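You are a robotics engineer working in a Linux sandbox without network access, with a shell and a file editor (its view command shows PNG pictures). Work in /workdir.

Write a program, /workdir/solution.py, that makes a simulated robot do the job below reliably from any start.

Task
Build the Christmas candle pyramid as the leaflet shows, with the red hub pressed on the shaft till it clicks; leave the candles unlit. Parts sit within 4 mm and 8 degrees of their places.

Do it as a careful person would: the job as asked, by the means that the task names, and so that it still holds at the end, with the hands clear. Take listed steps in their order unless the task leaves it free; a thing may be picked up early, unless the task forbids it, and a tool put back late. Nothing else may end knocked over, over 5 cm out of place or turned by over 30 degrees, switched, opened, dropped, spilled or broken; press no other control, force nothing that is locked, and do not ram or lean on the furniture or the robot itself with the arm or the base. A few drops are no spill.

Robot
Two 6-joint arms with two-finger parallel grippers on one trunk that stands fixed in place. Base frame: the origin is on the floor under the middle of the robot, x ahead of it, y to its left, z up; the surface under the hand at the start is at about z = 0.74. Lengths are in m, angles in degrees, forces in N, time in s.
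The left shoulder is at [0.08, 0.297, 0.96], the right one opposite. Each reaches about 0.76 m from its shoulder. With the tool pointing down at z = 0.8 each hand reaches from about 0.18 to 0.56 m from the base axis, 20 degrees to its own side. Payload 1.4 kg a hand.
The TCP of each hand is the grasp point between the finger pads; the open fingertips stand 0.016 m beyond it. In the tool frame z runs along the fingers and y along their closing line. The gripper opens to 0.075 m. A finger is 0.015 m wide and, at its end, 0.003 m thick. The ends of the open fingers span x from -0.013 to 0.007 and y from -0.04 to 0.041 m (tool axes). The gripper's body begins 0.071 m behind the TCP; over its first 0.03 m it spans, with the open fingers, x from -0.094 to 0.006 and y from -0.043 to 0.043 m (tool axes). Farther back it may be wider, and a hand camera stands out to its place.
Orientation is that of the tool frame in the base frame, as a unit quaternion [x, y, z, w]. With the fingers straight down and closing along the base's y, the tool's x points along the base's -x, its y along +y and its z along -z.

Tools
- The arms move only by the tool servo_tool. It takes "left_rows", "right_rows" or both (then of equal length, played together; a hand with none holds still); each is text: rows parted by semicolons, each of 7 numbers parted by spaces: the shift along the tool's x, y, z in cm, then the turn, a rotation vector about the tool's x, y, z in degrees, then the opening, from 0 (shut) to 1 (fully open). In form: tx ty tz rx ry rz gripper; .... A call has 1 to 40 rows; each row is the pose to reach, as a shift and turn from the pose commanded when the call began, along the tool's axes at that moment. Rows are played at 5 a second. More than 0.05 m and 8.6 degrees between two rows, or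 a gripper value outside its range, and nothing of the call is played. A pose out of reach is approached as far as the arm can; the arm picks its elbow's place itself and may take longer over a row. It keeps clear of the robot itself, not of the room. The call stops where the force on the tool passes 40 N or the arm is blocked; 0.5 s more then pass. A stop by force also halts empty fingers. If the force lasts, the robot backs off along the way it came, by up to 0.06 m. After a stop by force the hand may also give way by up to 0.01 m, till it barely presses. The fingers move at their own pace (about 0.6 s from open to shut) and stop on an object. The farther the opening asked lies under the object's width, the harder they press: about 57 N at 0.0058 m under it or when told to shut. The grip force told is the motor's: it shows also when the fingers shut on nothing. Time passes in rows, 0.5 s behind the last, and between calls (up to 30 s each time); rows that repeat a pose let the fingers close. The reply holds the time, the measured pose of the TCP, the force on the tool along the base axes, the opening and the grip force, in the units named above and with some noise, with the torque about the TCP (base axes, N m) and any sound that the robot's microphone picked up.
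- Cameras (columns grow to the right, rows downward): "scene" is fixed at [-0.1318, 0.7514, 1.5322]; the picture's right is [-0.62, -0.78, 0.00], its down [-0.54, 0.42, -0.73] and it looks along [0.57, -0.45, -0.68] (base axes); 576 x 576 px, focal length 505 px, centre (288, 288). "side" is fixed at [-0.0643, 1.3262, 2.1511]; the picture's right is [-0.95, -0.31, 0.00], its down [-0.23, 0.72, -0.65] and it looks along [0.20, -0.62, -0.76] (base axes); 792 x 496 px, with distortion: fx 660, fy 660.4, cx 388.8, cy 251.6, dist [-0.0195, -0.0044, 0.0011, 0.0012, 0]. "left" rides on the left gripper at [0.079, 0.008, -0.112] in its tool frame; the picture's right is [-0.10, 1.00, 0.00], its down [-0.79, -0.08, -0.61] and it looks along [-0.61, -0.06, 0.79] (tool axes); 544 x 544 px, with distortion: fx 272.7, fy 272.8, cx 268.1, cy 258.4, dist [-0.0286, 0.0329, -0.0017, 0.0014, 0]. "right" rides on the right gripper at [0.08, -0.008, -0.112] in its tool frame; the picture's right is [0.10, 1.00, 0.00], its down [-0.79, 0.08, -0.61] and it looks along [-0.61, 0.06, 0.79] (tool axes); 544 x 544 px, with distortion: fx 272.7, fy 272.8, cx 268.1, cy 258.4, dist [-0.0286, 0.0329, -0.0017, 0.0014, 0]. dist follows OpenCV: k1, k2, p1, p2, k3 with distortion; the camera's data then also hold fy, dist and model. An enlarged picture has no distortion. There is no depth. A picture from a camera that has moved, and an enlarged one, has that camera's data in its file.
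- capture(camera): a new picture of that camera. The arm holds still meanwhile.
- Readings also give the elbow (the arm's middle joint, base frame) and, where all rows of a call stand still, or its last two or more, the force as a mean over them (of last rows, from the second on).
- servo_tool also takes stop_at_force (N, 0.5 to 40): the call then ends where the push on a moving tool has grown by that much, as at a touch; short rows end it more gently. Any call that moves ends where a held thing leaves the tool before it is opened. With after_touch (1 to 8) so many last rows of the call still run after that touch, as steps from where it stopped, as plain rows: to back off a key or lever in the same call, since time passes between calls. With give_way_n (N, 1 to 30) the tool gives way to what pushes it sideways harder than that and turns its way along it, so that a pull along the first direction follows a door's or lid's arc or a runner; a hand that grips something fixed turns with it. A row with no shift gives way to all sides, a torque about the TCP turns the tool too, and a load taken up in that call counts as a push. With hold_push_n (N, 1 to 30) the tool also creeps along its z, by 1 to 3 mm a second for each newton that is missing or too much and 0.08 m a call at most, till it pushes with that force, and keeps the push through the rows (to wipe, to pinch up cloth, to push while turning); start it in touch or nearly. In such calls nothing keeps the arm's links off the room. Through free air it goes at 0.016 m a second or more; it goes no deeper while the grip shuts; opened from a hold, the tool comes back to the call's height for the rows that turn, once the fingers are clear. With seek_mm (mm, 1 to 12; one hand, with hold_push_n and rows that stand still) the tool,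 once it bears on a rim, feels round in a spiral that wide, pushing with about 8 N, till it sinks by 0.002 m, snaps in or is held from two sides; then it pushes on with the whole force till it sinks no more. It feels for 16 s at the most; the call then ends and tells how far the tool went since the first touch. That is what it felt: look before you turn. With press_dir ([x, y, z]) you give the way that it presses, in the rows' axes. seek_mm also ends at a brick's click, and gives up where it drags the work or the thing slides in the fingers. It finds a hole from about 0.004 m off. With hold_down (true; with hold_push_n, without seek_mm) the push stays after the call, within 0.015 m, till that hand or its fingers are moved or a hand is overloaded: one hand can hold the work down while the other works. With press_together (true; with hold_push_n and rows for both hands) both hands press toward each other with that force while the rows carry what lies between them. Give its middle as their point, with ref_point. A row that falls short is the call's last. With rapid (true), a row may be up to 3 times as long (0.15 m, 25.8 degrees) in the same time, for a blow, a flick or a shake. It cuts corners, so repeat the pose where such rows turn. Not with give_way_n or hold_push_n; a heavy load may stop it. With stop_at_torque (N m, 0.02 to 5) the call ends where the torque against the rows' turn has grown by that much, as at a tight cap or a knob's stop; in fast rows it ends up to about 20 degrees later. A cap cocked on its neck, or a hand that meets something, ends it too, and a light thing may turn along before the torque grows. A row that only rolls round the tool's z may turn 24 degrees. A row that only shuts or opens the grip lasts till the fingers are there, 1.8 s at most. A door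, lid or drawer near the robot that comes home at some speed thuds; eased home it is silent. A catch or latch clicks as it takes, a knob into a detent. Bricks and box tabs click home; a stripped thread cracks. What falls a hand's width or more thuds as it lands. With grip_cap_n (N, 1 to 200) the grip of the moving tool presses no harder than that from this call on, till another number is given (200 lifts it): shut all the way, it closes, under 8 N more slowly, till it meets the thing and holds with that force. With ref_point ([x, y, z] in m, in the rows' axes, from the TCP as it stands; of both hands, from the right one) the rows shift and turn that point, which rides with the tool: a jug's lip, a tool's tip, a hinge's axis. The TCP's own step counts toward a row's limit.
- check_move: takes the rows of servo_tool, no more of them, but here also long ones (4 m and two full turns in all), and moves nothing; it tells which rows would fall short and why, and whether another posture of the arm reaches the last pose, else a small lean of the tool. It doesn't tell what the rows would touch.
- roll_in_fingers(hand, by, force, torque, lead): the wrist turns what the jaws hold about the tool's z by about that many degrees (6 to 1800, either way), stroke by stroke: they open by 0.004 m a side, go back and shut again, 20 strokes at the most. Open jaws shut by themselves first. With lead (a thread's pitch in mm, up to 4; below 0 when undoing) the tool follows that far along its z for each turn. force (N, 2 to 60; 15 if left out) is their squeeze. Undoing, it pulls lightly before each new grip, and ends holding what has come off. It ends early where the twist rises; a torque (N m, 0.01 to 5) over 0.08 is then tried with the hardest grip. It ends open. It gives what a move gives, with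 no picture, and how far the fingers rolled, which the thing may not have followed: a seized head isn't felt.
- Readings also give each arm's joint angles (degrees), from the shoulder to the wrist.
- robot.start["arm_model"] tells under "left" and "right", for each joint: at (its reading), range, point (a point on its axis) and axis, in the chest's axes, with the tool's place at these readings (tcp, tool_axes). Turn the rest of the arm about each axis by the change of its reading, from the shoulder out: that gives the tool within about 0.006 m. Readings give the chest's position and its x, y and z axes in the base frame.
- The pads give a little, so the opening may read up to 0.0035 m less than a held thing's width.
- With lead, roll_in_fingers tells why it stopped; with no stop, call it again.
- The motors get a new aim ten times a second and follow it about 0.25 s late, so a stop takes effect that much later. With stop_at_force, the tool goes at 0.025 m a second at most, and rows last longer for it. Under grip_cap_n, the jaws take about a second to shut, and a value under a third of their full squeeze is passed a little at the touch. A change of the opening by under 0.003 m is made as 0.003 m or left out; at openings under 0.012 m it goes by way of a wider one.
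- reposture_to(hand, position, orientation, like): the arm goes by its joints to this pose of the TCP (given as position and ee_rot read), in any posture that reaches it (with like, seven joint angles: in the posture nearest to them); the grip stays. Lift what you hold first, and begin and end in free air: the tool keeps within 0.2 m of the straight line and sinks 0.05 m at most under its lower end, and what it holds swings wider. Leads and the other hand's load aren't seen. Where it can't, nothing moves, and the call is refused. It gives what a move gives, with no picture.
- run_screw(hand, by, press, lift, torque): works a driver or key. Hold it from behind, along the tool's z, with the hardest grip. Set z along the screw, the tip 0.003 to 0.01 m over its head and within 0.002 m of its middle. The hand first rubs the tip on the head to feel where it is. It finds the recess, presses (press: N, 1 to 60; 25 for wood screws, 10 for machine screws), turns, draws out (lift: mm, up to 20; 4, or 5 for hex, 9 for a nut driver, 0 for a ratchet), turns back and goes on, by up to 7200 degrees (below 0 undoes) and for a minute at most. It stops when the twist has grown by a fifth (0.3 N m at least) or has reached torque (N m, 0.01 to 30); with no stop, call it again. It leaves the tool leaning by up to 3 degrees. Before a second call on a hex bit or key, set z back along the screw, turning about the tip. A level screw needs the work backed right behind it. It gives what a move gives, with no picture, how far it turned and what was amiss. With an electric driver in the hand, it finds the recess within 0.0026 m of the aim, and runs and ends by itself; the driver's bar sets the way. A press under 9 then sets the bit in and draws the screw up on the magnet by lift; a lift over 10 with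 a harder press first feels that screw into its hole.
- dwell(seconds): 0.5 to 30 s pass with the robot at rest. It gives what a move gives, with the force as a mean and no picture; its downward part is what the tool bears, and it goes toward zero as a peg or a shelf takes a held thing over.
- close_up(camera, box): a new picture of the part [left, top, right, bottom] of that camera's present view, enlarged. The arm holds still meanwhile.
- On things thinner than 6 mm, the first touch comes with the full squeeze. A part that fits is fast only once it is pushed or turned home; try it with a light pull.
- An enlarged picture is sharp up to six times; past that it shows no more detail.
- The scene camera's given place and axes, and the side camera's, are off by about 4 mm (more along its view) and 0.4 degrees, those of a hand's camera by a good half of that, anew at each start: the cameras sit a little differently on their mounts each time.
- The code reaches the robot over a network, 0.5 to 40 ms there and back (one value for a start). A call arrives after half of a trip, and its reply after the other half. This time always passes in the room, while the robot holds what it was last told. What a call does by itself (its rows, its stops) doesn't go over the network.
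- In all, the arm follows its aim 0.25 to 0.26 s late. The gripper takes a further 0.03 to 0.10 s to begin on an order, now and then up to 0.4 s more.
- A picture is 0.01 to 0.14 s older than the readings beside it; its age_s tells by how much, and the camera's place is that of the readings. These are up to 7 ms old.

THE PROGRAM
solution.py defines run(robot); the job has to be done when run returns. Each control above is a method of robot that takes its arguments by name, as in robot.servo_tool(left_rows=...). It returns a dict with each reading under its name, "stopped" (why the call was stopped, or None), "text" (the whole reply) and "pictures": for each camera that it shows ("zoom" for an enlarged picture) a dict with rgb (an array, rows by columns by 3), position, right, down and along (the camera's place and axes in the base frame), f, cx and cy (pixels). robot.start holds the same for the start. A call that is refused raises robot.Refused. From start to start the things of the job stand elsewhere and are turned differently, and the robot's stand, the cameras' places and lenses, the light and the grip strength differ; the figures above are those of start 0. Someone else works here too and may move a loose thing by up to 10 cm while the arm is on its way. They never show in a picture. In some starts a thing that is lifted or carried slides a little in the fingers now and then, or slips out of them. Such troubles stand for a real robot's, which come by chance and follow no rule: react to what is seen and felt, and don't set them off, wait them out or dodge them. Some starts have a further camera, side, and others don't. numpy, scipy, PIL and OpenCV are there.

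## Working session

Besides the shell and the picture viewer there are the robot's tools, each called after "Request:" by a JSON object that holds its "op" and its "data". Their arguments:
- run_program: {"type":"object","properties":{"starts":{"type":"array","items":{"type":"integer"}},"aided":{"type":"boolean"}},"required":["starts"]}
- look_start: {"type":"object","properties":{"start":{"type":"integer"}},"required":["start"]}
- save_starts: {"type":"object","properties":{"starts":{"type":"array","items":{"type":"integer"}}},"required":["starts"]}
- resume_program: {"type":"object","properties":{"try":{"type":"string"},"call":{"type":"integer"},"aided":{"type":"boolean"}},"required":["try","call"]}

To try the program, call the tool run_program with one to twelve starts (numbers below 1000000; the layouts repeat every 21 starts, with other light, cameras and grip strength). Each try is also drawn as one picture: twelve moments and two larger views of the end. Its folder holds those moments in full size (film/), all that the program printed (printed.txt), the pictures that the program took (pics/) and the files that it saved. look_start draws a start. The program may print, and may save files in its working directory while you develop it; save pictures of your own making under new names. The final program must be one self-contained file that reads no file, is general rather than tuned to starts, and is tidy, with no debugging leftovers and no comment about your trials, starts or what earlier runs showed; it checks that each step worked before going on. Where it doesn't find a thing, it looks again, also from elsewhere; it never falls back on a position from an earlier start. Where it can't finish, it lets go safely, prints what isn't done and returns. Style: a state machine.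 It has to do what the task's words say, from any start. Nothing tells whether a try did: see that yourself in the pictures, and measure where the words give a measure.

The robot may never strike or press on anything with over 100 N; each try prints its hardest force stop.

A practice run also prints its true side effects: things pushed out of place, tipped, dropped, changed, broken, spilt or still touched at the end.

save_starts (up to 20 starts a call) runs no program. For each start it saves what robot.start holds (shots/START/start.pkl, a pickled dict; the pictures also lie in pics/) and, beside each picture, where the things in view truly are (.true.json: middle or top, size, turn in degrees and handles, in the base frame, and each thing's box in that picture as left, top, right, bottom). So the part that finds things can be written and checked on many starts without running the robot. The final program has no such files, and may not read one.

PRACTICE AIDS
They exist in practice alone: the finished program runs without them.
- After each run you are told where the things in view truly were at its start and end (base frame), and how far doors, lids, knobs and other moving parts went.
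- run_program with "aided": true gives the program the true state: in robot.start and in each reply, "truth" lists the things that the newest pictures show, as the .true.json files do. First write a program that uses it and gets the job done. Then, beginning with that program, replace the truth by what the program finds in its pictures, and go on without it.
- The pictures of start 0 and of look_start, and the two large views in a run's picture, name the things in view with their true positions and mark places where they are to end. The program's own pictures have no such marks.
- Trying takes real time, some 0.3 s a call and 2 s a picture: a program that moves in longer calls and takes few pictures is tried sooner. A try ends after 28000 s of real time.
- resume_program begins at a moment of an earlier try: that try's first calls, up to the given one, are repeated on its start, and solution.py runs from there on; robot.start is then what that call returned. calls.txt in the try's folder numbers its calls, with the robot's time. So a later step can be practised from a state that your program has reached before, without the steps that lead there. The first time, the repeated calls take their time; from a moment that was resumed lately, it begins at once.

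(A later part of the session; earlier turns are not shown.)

```bash
cd /workdir && cat src/h_world.py src/i_grips.py
```

```text
# ---------------------------------------------------------------------------------------------
# The parts: how each may be held, and what is known of where it is.
# ---------------------------------------------------------------------------------------------

SPIN = 10 * DEG
STEM_HEIGHT = 18.3 * MM
SIGHT = ry(-16 * DEG) @ EZ
TILTS = np.concatenate([np.arange(-165, 0, 15), np.arange(0, 60, 6), np.arange(60, 181, 15)]) * DEG
HOLDERS = {'turntable': [(45, -319, 1)], 'cross': [(45, -192, 0)],
           'pillar': [(-88, -138 - 46 * k, 2) for k in range(4)], 'candle': [(-162, -55 - 48 * k, 0) for k in range(4)],
           'paddle': [(x, y, 7.5) for x in (-140, -4) for y in (170, 245, 320)]}
WHOLE_KIT = vec(-0.33, -0.41), vec(0.14, 0.48)
STATIONS = {'left': [((-0.05, 0.03), (0, 0), 0), ((-0.19, 0.12), (0, 0.2), -0.6), ((-0.18, 0.32), (0, -0.1), 0.6),
                     ((0.02, 0.28), (0.2, 0), 0), ((-0.08, 0.2), (0.5, 0), 0), ((-0.2, 0.25), (0, 0.5), -1.2),
                     ((-0.19, -0.05), (0, -0.2), 0)],
            'right': [((-0.19, -0.3), (0, 0), 0), ((-0.17, -0.1), (0, 0), 0.6), ((0, -0.12), (0.3, 0), 0),
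                      ((0, -0.3), (0.2, 0), -0.6), ((-0.14, -0.22), (0.4, 0.3), 0)]}


class Kind:
    """count: how many the kit has. rolls: the turns about x at which it may rest.
    period: the turn about z that leaves it as good as before. A hold is a spot, its width, how far it lies beyond
    the TCP, a turn of the closing line about x, and how much less it is liked than the best. In mm and degrees."""

    def __init__(self, name, shape, count, rolls, period, holds):
        self.name, self.shape, self.count, self.holds = name, shape, count, holds
        self.rolls, self.period = vec(*rolls) * DEG, period * DEG
        self.tries = 80 if name in ('snowman', 'paddle') else 12 * count + 12
        self.round = self.period < 1.5 * SPIN
        self.spins = pose(rotation=rz(np.arange(1 if shape.flat else 36) * SPIN))
        self.likes = self.spins[::round(self.period / SPIN)]

    def by_blade(self, width):
        return self.shape.flat & np.greater(width, 18 * MM)

    def squared(self, G, width):
        """What becomes of grasps once the pads have turned a paddle's stem square to them."""
        askew = wrap(np.arctan2(G[..., 2, 1], G[..., 1, 1]), math.pi / 2) * (self.shape.flat & ~self.by_blade(width))
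        return turned(G, rx(-askew), EZ * STEM_HEIGHT)

    def prepare(self, arm):
        """Lists the poses of the hand, in the part's frame, in which only the pads meet the part."""
        grasps = []
        for (spot, width, depth, roll, cost), tilt in itertools.product(self.holds, TILTS):
            for flip in (0, math.pi) if self.shape.flat else (0,):
                axes = rx(roll * DEG) @ tool_axes(0, tilt, flip)
                G = self.spins @ pose(vec(*spot) * MM - axes @ vec(1.5 if depth > 10 else 0.2 * depth - 4.3, 0, depth) * MM, axes)
                points = apply(inv(G[:9:2]), self.shape.skin)
                if min(hand_distance(arm, points, (width + extra) * MM).min() for extra in (4, 12)) > 0.5 * MM:
                    grasps.append((G, np.full(len(G), width * MM), np.full(len(G), cost * MM)))
        self.grasps, self.widths, self.costs = (np.concatenate(column) for column in zip(*grasps or rim_grasps()))
        self.square = np.abs(self.grasps[:, 1, 1] * self.grasps[:, 2, 1]) * self.shape.flat < 0.01


def rim_grasps():
    """The base is held by its rim, a corner of one finger dipped into a candle's hole, the hand tilted clear of the cross."""
    for side, lean, tilt in itertools.product((1, -1), (18, 26, 34), (0, 9, 12)):
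        axes = rx(-side * tilt * DEG) @ tool_axes(0, lean * DEG)
        G = pose(rotation=rz(np.arange(4) * math.pi / 2)) @ pose((vec(-1.8, side * 85, 13.8) - axes @ vec(6, -side * 13.4, 14.5)) * MM, axes)
        yield G, np.full(4, 8 * MM), np.full(4, (abs(lean - 26) / 12 + tilt ** 2 / 60) * MM)


def make_kinds():
    def along(*holds):
        return [((0, 0, z), width, depth, 0, cost) for z, width, depth, cost in holds]

    stem = [((x, 0, STEM_HEIGHT / MM), 10.3 + 2.2 * abs(askew), depth, roll + 15 * askew, cost + 1.5 * abs(askew))
            for x, depth, cost in ((22, 7, 0), (36, 7, 1), (8, 11, 3), (20, 11, 1), (33, 11, 2), (46, 11, 2.5))
            for roll in (0, 90) for askew in (0, 1, -1)]
    blade = [((97, 0, STEM_HEIGHT / MM), 43.4, 11, 30.5 + askew, 6 + abs(askew) / 10) for askew in (0, 10, -10)]
    return {kind.name: kind for kind in (
        Kind('base', base_shape(), 1, [0], 90, []),
        Kind('candle', candle_shape(), 4, [0, 0, 90], 10, along((56, 14, 6, 0), (38, 14, 8, 0.5), (22, 14, 6, 1))),
        Kind('pillar', pillar_shape(), 4, [0, 0, 90], 10, along((119, 16, 5, 0), (68, 15, 6, 0), (17, 16, 5, 1))),
        Kind('tree', tree_shape(), 2, [0, 103], 10, along((34, 24, 9, 0.5), (20, 30, 7, 0), (47, 18, 10, 2.5))),
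        Kind('hub', hub_shape(), 1, [0, 0, 90, 140], 60, along((31, 16, 6, 0), (31, 16, 9, 0.5), (11, 57.8, 7, 3))),
        Kind('cross', cross_shape(), 1, [0, 0, 170], 90, along((18, 27.4, 9, 0), (20, 27.4, 9, 0.5), (21, 27.4, 10, 1))),
        Kind('turntable', turntable_shape(), 1, [0, 0, 12, 109], 10,
             along((140, 8, 3, 0), (100, 8, 3, 0), (65, 8, 3, 0), (170, 5, 6, 3))),
        Kind('snowman', snowman_shape(), 1, [0, 94], 360, along((44, 22, 7, 0), (19, 28, 7, 1))),
        Kind('paddle', paddle_shape(), 6, np.arange(5, 360, 15), 360, stem + blade))}


class Thing(Frame):
    """A part. Its covariance is in its parent's axes. For the snowman, facing gathers what tells its spin.
    The hub is fast once it has clicked. Misses are the grasps that have failed to pick it up."""

    def __init__(self, kind):
        super().__init__(pose(), None, kind.shape)
        self.kind, self.seat, self.known, self.fast, self.failures = kind, None, False, False, 0
        self.covariance, self.facing, self.misses = spread(1.5, 1.5), np.zeros(len(SPINS)), []

    def attach(self, parent, covariance):
        super().attach(parent)
        self.covariance = covariance

    def unseat(self):
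        self.attach(None, spread(1.5, 1.5))
        self.seat = None

    def lose(self):
        self.unseat()
        self.known, self.facing = False, 0 * self.facing


class Seat:
    """A place of the leaflet, in the frame of the part that carries it, how far a part sinks into it,
    how much of that it may be short when it is let go, and how far above the mouth its way down begins."""

    def __init__(self, carrier, local, depth, slack=1.5, rise=15):
        self.carrier, self.local, self.depth, self.slack, self.rise = carrier, local, depth * MM, slack * MM, rise * MM

    @property
    def T(self):
        return self.carrier.T @ self.local

    def goal(self, thing):
        """The thing's pose in the seat that needs the least turn from its present one."""
        yaw, period = yaw_of(inv(self.T) @ thing.T), thing.kind.period
        return self.T @ pose(rotation=rz(yaw if thing.kind.round else round(yaw / period) * period))

    def hidden(self, eyes):
        """From which of some places, in the seat's frame, its carrier hides its mouth."""
        return self.carrier.shape.hides(apply(self.local, EZ * (self.depth + 4 * MM)), apply(self.local, eyes), MM)

    def miss(self, thing):
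        return gap(thing.T, self.goal(thing))

    def takes(self, thing, leeway=1.0):
        """Whether the thing sits in the seat, well within what the leaflet allows."""
        miss = self.miss(thing) / leeway
        return norm(miss[:2]) < 3 * MM and abs(miss[2]) < self.slack + 1.2 * MM and norm(miss[3:]) < 6.5 * DEG


class World:
    def __init__(self, robot):
        self.kinds = make_kinds()
        self.tray = Frame(pose(), None, tray_shape())
        news = {}
        self.arms = [Arm(robot, side, news) for side in ('left', 'right')]
        self.parts = [Thing(kind) for kind in self.kinds.values() for _ in range(kind.count)]
        self.unseen = Frame(pose(), None, Shape(grain=12).box(-120, 130, -390, 0, 180, 185).done())
        self.rng = np.random.default_rng(0)
        for kind in self.kinds.values():
            kind.prepare(self.arms[0])

    @property
    def things(self):
        return [part for part in self.parts if part.known]

    def named(self, name):
        return [part for part in self.parts if part.kind.name == name]

    def other(self, arm):
        return self.arms[arm is self.arms[0]]

    def holder(self, thing):
        return next((arm for arm in self.arms if arm.held is thing), None)

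    def riders(self, carrier):
        return [thing for thing in self.things if carrier in thing.chain()]

    def hands(self):
        return [solid for arm in self.arms for solid in arm.solids()]

    def loads(self):
        return [arm.held for arm in self.arms if arm.held]

    def solids(self):
        return [self.tray] + self.things + self.hands()

    def space(self, arm, skip=(), alone=False):
        """Till the tall turntable has been found, the hands stay above it wherever it may be."""
        skip = list(skip) + self.riders(arm.hand) + (self.riders(self.other(arm).hand) if alone else [])
        return Space(arm, [self.tray] + [thing for thing in self.things if thing not in skip]
                     + [self.unseen] * (not self.things), None if alone else self.other(arm))

    # ----- looking

    def match(self, arms, views, loose, reaches):
        """Fits the hands by the tray, and the loose things (each with how far it may have moved) with them.
        Nothing is changed till the fit is accepted."""
        free = {arm.hand: arm.doubt() for arm in arms} | {thing: thing.covariance + noise for thing, noise in loose.items()}
        before = [frame.local for frame in free]
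        fit = Fit(views, [self.tray] + list(loose), self.solids(), free, reaches)
        fit.arms, fit.views, fit.poses = arms, views, [frame.local for frame in free]
        for frame, local in zip(free, before):
            frame.local = local
        return fit

    def accept(self, fit):
        for frame, local in zip(fit.free, fit.poses):
            frame.local = local
        for arm in fit.arms:
            arm.learn(fit.spread(arm.hand))
        for thing in fit.free[len(fit.arms):]:
            thing.covariance = fit.spread(thing)

    def look(self, arms, spot, radius, reaches):
        """A whole and an enlarged picture from each arm. Returns them and whether they showed where the hands are."""
        fit = self.match(arms, [arm.snap() for arm in arms] + [arm.snap(spot, radius) for arm in arms], {}, reaches)
        sure = fit.support()[0] > 0.42
        if sure:
            self.accept(fit)
        return fit.views, sure

    def locate(self, arm, least):
        """Finds the tray, with at least so much support, in one picture without a close guess. Returns whether it did."""
        view, best = arm.snap(), (least, None)
        view.gain = None
        Fit([view], arm.fingers, arm.solids(), {arm.camera: spread(2.5, 0.2)}, (6, 3, 1.5))
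        arm.stalk.local = pose(arm.camera.local[:3, 3])
        for camera in camera_guesses(view, [self.tray]):
            arm.hand.local = camera @ inv(arm.camera.local)
            share, count = Fit([view], [self.tray], self.solids(), {arm.hand: spread(15, 2)}, (12, 12, 8, 5, 2.5)).support()
            if count > 150 and share > best[0]:
                best = share, arm.hand.local
        found = best[1]
        if found is not None:
            arm.anchor = shifted(arm.anchor, (found - arm.true_pose(arm.state))[:3, 3] * (1, 1, 0))
            arm.doubt()
            arm.hand.local = found
            arm.learn(spread(3, 0.5))
            arm.gain = view.balance(self.tray)
            self.accept(self.match([arm], [view], {}, (5, 2.5, 1.5)))
        arm.moved_to(arm.reading)
        return found is not None

    def find_tray(self, arm):
        self.park(self.other(arm))
        for k, (x, y) in enumerate(itertools.product((-0.13, -0.19, -0.07), (0, -0.07, 0.07))):
            self.travel(arm, self.vantage(arm, vec(x, y + (0.08 if arm.side == 'left' else -0.15), 0), 0.42, vec(0.3, 0, -1)))
            if self.locate(arm, 0.6 - 0.017 * k):
                return
        raise Blocked('the tray is not in sight')

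    def tour(self, arm, stations, distance):
        """Views from above each station: a spot, the slant of the sight and the hand's spin."""
        views = []
        self.park(self.other(arm))
        for spot, slant, spin in stations:
            with contextlib.suppress(NoWay):
                self.travel(arm, self.vantage(arm, vec(*spot, 0), distance, vec(*slant, -1), spin))
                taken, sure = self.look([arm], vec(*spot, 0), distance / 2, (14, 7, 3.5, 1.5))
                views += [view.keep(self.hands() + self.loads()) for view in taken if sure]
        return views

    def confirm(self, thing, T, views, unseen, least=0.55):
        """Whether the views show the thing at about this pose, which it then takes. Where they hardly show
        that place at all, the answer is unseen."""
        frame = Frame(T, None, thing.shape)
        solids = [self.tray] + [other for other in self.things if other is not thing]
        refine(frame, best_views(views, frame, 6), solids, 2, (6, 4, 3), not thing.known)
        share, count = frame.seen
        log('   confirm', thing.kind.name, '%.2f/%d' % frame.seen, gap(T, frame.T) / vec(MM, MM, MM, DEG, DEG, DEG))
        if count < 50:
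            return unseen
        if share > least:
            self.adopt(thing, frame.T, thing.parent)
        return share > least

    def find_turn(self, rotor, hub, views):
        """The rotor spins at a touch. Finds its turn, and that of the hub on it, by all that rides on them."""
        riders, views = self.riders(rotor), best_views(views, rotor, 4)
        free = {part: spread(0.3, (0.1, 0.1, 5)) for part in (rotor, hub) if part in riders}
        start = [part.local for part in free]
        best = 0, start
        for k in range(36):
            for part, local in zip(free, start):
                part.local = local @ pose(rotation=rz(k * SPIN * (part is rotor)))
            fit = Fit(views, riders, [self.tray] + self.things, free, (9, 4, 2.5))
            share = np.mean([share for share, count in map(fit.support, riders) if count > 20] or [0]) + 0.05 * (k == 0)
            best = max(best, (share, [part.local for part in free]), key=operator.itemgetter(0))
            if k == 0 and share > 0.75:
                break
        for part, local in zip(free, best[1]):
            part.local = local
        log('   rotor', '%.2f' % best[0], [round(yaw_of(inv(a) @ b) / DEG, 1) for a, b in zip(start, best[1])])

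    def find(self, views, low, high):
        """Looks in a box for the parts that aren't known, first in the tray's holders."""
        hints = [(self.kinds[name], pose(vec(*spot) * MM)) for name in HOLDERS for spot in HOLDERS[name]]
        evidence = Evidence([view for view in views if view.dist is not None], low, high)
< truncated lines 286-437 >
...rn np.where(clear > least, softened(clear + comfort * MM), 0)


def both(a, b):
    return np.where(np.minimum(a, b) > 0, np.minimum(a, b) * 0.8 + (a + b) * 0.1, 0)


def less(scores, costs):
    return np.where(scores > 0, softened(scores - costs), 0)


def buried(world, thing):
    """Whether lifting the thing would lift another."""
    skins = [apply(other.T, other.shape.skin) for other in world.things if other is not thing and other not in thing.chain()]
    points = apply(inv(shifted(thing.T, np.outer((10, 18, 26), EZ) * MM)), np.vstack(skins))
    return thing.shape.distance(points).min() < -0.5 * MM


def grip_of(arm, kind, scores, i, gap=TAKE_GAP):
    return Grip(arm, kind.grasps[i], kind.widths[i], kind.widths[i] + gap, scores[i], i)


class Meetings:
    """Finds postures in which one hand can take a thing from the other, with at least so much room between the hands."""

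    def __init__(self, world, thing, least):
        self.world, self.thing, self.least = world, thing, least
        self.spaces = {arm: world.space(arm, [thing], alone=True) for arm in world.arms}
        self.offers = {}
        for arm in world.arms:
            side = np.sign(arm.root[1])
            axes = tool_axes(*(grid.ravel() * DEG for grid in np.meshgrid(
                -side * np.arange(-30, 121, 30), np.arange(0, 101, 20), np.arange(-120, 121, 30))))
            nearest = max(0.34, inv(arm.stand)[0, 3] - 0.19)
            spots = vec(*itertools.product((nearest, nearest + 0.07), (-0.06, 0.06), (0.85, 0.92, 0.99)))
            T = (arm.stand @ pose(spots[:, None], axes)).reshape(-1, 4, 4)
            q, room = arm.angles(T)
            self.offers[arm] = T[room > 0.15], q[room > 0.15], room[room > 0.15]

    def apart(self, a, b):
        """The gap between the hands, the second on its way in; none if a camera comes near the other hand's body."""
        points = hand_points(a.arm, a.width + LEAVE_GAP, 'skin')
        ways = [inv(b.G @ pose((0, 0, -b_back))) @ a.G @ pose((0, 0, -a_back))
                for a_back, b_back in ((0, 0), (0.015, 0), (0, 0.015), (BACK_OFF, 0), (0, BACK_OFF))]
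        points = apply(np.float32(ways), np.float32(points))
        palm, stalk = np.cumsum([len(solid.shape.skin) for solid in a.arm.solids()[:2]])
        cameras = (b.arm.hand.shape.distance(points[:, palm:stalk]),
                   b.arm.stalk.shape.distance(points[:, :stalk] - np.float32(b.arm.stalk.local[:3, 3])))
        return hand_distance(b.arm, points, b.opening).min() * (min(map(np.min, cameras)) > FAR - MM)

    def find(self, a, b):
        """The score and the posture of the giver, for the giver's grip a and the taker's b."""
        a = a._replace(G=self.thing.kind.squared(a.G, a.width))
        apart = self.apart(a, b)
        if apart < self.least:
            return 0, None
        T, q, room = self.offers[a.arm]
        taker = T @ inv(a.G) @ b.G
        r, other_room = b.arm.angles(np.array([taker, taker @ pose((0, 0, -BACK_OFF))]))
        room = np.minimum(room, other_room.min(0))
        merit = np.minimum(room, 0.3) - 0.1 * (q[:, 4] ** 2 + r[0, :, 4] ** 2) - 0.5 * T[:, 2, 3] - 0.05 * (T[:, 2, 2] + taker[:, 2, 2])
        order = np.argsort(-merit)
        order = order[room[order] > 0.1][:36]
        for i in np.array_split(order, 3) if len(order) else ():
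            clear = np.min([
                self.spaces[a.arm].clearance(q[i], a.width + LEAVE_GAP, (self.thing.shape, inv(a.G))),
                self.spaces[b.arm].clearance(r[0, i], b.opening),
                self.spaces[b.arm].clearance(r[1, i], b.opening),
                *arms_apart(hull(a.arm, q[i], a.width + LEAVE_GAP), hull(b.arm, r[:, i], b.opening)) - 3 * MM], 0)
            if (clear > 13 * MM).any():
                best = i[np.argmax(clear > 13 * MM)]
                return min(apart - 2 * MM, 9 * MM) + 4 * MM * min(room[best] / 0.25, 1), q[best]
        return 0, None


class Router:
    """Finds the grips that bring one of some like things into one of some seats.
    The seats come round to the hand if the pivot, which carries them, is first turned.
    In a tight place the fingers open less, may graze what lies beside the thing and come nearer to the other hand's."""

    def __init__(self, world, things, seats, pivot, earlier, tight=False):
        self.gap, self.least = (LEAVE_GAP, -1.5 * MM) if tight else (TAKE_GAP, 1.5 * MM)
        self.earlier = [grip.index for grip in earlier.grips if grip.index is not None]
        self.world, self.things, self.seats, self.pivot, self.tight = world, things, seats, pivot, tight
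        self.kind, self.holder = things[0].kind, world.holder(things[0])
        self.taking, self.leaving = functools.cache(self.taking), functools.cache(self.leaving)

    def taking(self, arm, thing):
        """A score for each of the kind's grasps, to pick the thing up. Askew ones would jam it in a slot."""
        kind, space = self.kind, self.world.space(arm, [thing], alone=True)
        scores = rate(space, thing.T @ kind.grasps, kind.widths + self.gap, 25 * MM, least=self.least)
        for G in thing.misses:
            scores *= np.clip(norm(apply(kind.grasps, FINGERS) - apply(G, FINGERS)).max(1) / (20 * MM), 0.3, 1)
        return scores * (kind.square | (thing.T[2, 2] < 0.97) | (thing.T[2, 3] < 4 * MM))

    def after(self, turn, arm, skip):
        """The room for a hand, and the poses of the seats, once the pivot has been turned."""
        before = self.pivot.local
        self.pivot.local = before @ pose(rotation=rz(turn))
        space, places = self.world.space(arm, skip, alone=True), [seat.T for seat in self.seats]
        self.pivot.local = before
        return space, places

    def spoils(self, route):
        """Whether a route's turn would get in the way of its first grip."""
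        grip = route.grips[0]
        space = self.after(route.turn, grip.arm, [route.thing])[0]
        return rate(space, route.thing.T @ grip.G[None], vec(grip.opening), 25 * MM, least=-1.5 * MM)[0] < 0.9 * route.score

    def placing(self, arm, G, widths, turn):
        """Scores for grasps at each of the seats. A paddle that is held by its blade can't be pushed in."""
        space, places = self.after(turn, arm, self.things if len(self.things) == 1 else [])
        scores = np.array([rate(space, T @ G, widths + LEAVE_GAP, seat.depth + seat.rise, T[:3, 3]) for seat, T in zip(self.seats, places)])
        hidden = np.array([seat.hidden(apply(G, arm.camera.local[:3, 3])) for seat in self.seats])
        return less(scores * ~self.kind.by_blade(widths), (5 * hidden + (1.5 + abs(turn) if turn else 0)) * MM)

    def leaving(self, arm, turn):
        """A score for each of the kind's grasps, to put the thing into the best of the seats."""
        kind = self.kind
        scores = self.placing(arm, kind.squared(kind.grasps, kind.widths), kind.widths, turn).max(0)
        alike = scores.reshape(-1, len(kind.likes), len(kind.spins) // len(kind.likes))
        return np.broadcast_to(alike.max(1, keepdims=True), alike.shape).ravel()

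    def seating(self, turn):
        """For the thing in the hand: the best score, its seat and the hand's pose there."""
        G = self.kind.likes @ inv(self.holder.held.local)
        scores = self.placing(self.holder, G, np.full(len(G), self.holder.width), turn)
        k, i = np.unravel_index((scores * self.world.rng.uniform(0.97, 1, scores.shape)).argmax(), scores.shape)
        return scores[k, i], self.seats[k], self.seats[k].T @ G[i]

    def direct(self, turns):
        """The best route in one hand."""
        if self.holder:
            return max((Route(self.seating(turn)[0], self.holder.held, [], None, turn) for turn in turns), key=SCORE)
        best = NO_ROUTE
        for arm, thing, turn in itertools.product(self.world.arms, self.things, turns):
            if self.taking(arm, thing).any():
                scores = less(both(self.taking(arm, thing), self.leaving(arm, turn)), self.kind.costs)
                i = (scores * self.world.rng.uniform(0.95 if not thing.failures else 0.6, 1, len(scores))).argmax()
                best = max(best, Route(scores[i], thing, [grip_of(arm, self.kind, scores, i, self.gap)], None, turn), key=SCORE)
        return best

    def sample(self, arm, scores, count, gap=TAKE_GAP):
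        """The grips of the earlier route and some varied others, the better ones the likelier."""
        scores = less(scores, self.kind.costs)
        lots = scores / (1.5 * MM) + self.world.rng.gumbel(size=len(scores)) + 99 * np.isin(np.arange(len(scores)), self.earlier)
        order = np.argsort(-lots)
        return [grip_of(arm, self.kind, scores, i, gap) for i in order[scores[order] > 0][:count]]

    def passing(self, passes, turns):
        """The best route with so many passes from hand to hand. Its posture is the giver's at the first."""
        world, kind, holder, best = self.world, self.kind, self.holder, NO_ROUTE
        for thing, first in itertools.product(self.things, [holder] if holder else world.arms):
            if best.score > GOOD or not (holder or self.taking(first, thing).any()):
                continue
            meetings = Meetings(world, thing, (3.5 if holder and self.tight else 5) * MM)
            last = world.other(first) if passes % 2 else first
            ends = np.array([self.leaving(last, turn) for turn in turns])
            givers = ([Grip(first, inv(thing.local), first.width, None, 13 * MM, None)] if holder else
                      self.sample(first, self.taking(first, thing), 12, self.gap))
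            takers = self.sample(last, ends.max(0) * kind.square, (300 if passes == 1 else 30) if holder else 16)
            middles = self.sample(world.other(first), 13 * MM * kind.square, 150)
            known = {}
            for chain in sorted(itertools.product(givers, *[middles] * (passes - 1), takers), key=lambda chain: -min(map(SCORE, chain))):
                score = min(map(SCORE, chain))
                if best.score and score <= best.score + 0.7 * MM:
                    break
                for a, b in zip(chain, chain[1:]):
                    if score > best.score:
                        if (id(a), id(b)) not in known:
                            known[id(a), id(b)] = meetings.find(a, b)
                        score = min(score, known[id(a), id(b)][0])
                if score > best.score:
                    best = Route(score, thing, chain, known[id(chain[0]), id(chain[1])][1], turns[ends[:, chain[-1].index].argmax()])
        return best

    def best(self, turns, good):
        """The simplest route that is good enough, or else the best, unless a simpler one is about as good."""
        best = NO_ROUTE
        for passes, some in itertools.product((0, 1, 2), ([0.0], [0.0] + turns)[:1 + bool(turns)]):
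            if best.score < max(good - passes * MM, 1e-6):
                route = self.passing(passes, some) if passes else self.direct(some)
                best = route if route.score > 1.25 * best.score else best
        return best


def steering(carrier, turn, shift):
    """The motion that turns a carrier about its upright axis and shifts it."""
    return shifted(turned(pose(), rz(turn), carrier.T[:3, 3]), shift)


def stroke(world, handles, carrier, turn, shift):
    """The handle and the grip on it that take a free hand farthest through such a motion, and the share that they do."""
    best = (0, 0, None, None)
    count = math.ceil(max(abs(turn) / SPIN, norm(shift) / (10 * MM)))
    for handle, arm in itertools.product(handles, [arm for arm in world.arms if not arm.held]):
        if best[:2] > (1, GOOD):
            break
        kind = handle.kind
        T, costs = handle.T @ kind.grasps, 2 * kind.costs
        scores = rate(world.space(arm, [handle], alone=True), T, kind.widths + TAKE_GAP, 0) * kind.square
        space = world.space(arm, world.riders(carrier), alone=True)
        for k in range(1, count + 1):
            i = np.flatnonzero(scores > 3 * MM)
            if len(i):
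                moved = steering(carrier, turn * k / count, shift * k / count) @ T[i]
                scores[i] = np.minimum(scores[i], rate(space, moved, kind.widths[i] + LEAVE_GAP, 0))
                j = np.argmax(np.where(scores > 3 * MM, scores * world.rng.uniform(0.9, 1, len(scores)) - costs, -1))
                if scores[j] > 3 * MM and (k / count, scores[j] - costs[j]) > best[:2]:
                    best = k / count, scores[j] - costs[j], handle, grip_of(arm, kind, scores, j)
    return best[2], best[3], best[0]


def pressing_grip(world, thing):
    """The grip on a thing's best hold in which a push down bends the soft wrist least."""
    kind, best = thing.kind, (0, None)
    for arm in world.arms:
        T = thing.T @ kind.grasps
        scores = rate(world.space(arm, [thing], alone=True), T, kind.widths + TAKE_GAP, 0)
        for i in np.flatnonzero((scores > 0) & (kind.widths == kind.widths[0])):
            q = arm.angles(T[i])[0]
            lead = arm.lead(q, -EZ * MOST_PUSH)
            if arm.angles(arm.pose_at(q + lead))[1] > 0:
                merit = softened(scores[i]) ** 0.3 / (norm(lead[3:]) + 4 * DEG)
                best = max(best, (merit, grip_of(arm, kind, scores, i)), key=operator.itemgetter(0))
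    return best[1]


def resting_pose(world, arm):
    """A pose of the hand in which the held thing lies as low as it can, just above a free spot of the tray,
    and would roll along the table rather than off it."""
    thing, space = arm.held, world.space(arm, alone=True)
    axes = tool_axes(*(grid.ravel() * DEG for grid in np.meshgrid(np.arange(-90, 91, 30), np.arange(-15, 76, 10), np.arange(-90, 91, 45))))
    turns = pose(rotation=axes) @ thing.local
    lowest, middle = apply(turns, thing.shape.corners)[..., 2].min(1), apply(turns, thing.shape.centre)
    spots = vec(*itertools.product(np.arange(-160, 41, 25), np.arange(-320, 321, 32), [2])) * MM
    openness = np.minimum(norm(spots[:, None, :2] - thinned(space.cloud, 10 * MM)[:, :2]).min(1) - thing.shape.radius, 40 * MM)
    spots, openness = (column[np.argsort(-openness)[:60]] for column in (spots, openness))
    T = pose(spots[:, None] - with_z(middle[:, :2], 0) - np.outer(lowest, EZ), axes).reshape(-1, 4, 4)
    q, room = arm.angles(np.array([T, shifted(T, EZ * 20 * MM), T @ pose((0, 0, -BACK_OFF))]))
    rolling = 12 * MM * np.abs(turns[:, 1, 2]) + 0.1 * np.abs(spots[:, :1] + 60 * MM)
    cost = (middle[:, 2] - lowest - 0.3 * openness[:, None] + rolling).ravel() + 5 * MM * T[:, 2, 2] + 2 * MM / np.maximum(room.min(0), 1e-3)
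    order = np.argsort(cost)
    for some in np.array_split(order[room.min(0)[order] > 0.05][:3000], 100):
        some = some[space.clearance(q[0, some], arm.width + LEAVE_GAP) > 2 * MM]
        some = some[space.clearance(q[1, some], arm.width, arm.load()) > 12 * MM]
        if len(some):
            return T[some[0]]
    raise NoWay('no free spot on the tray')
```

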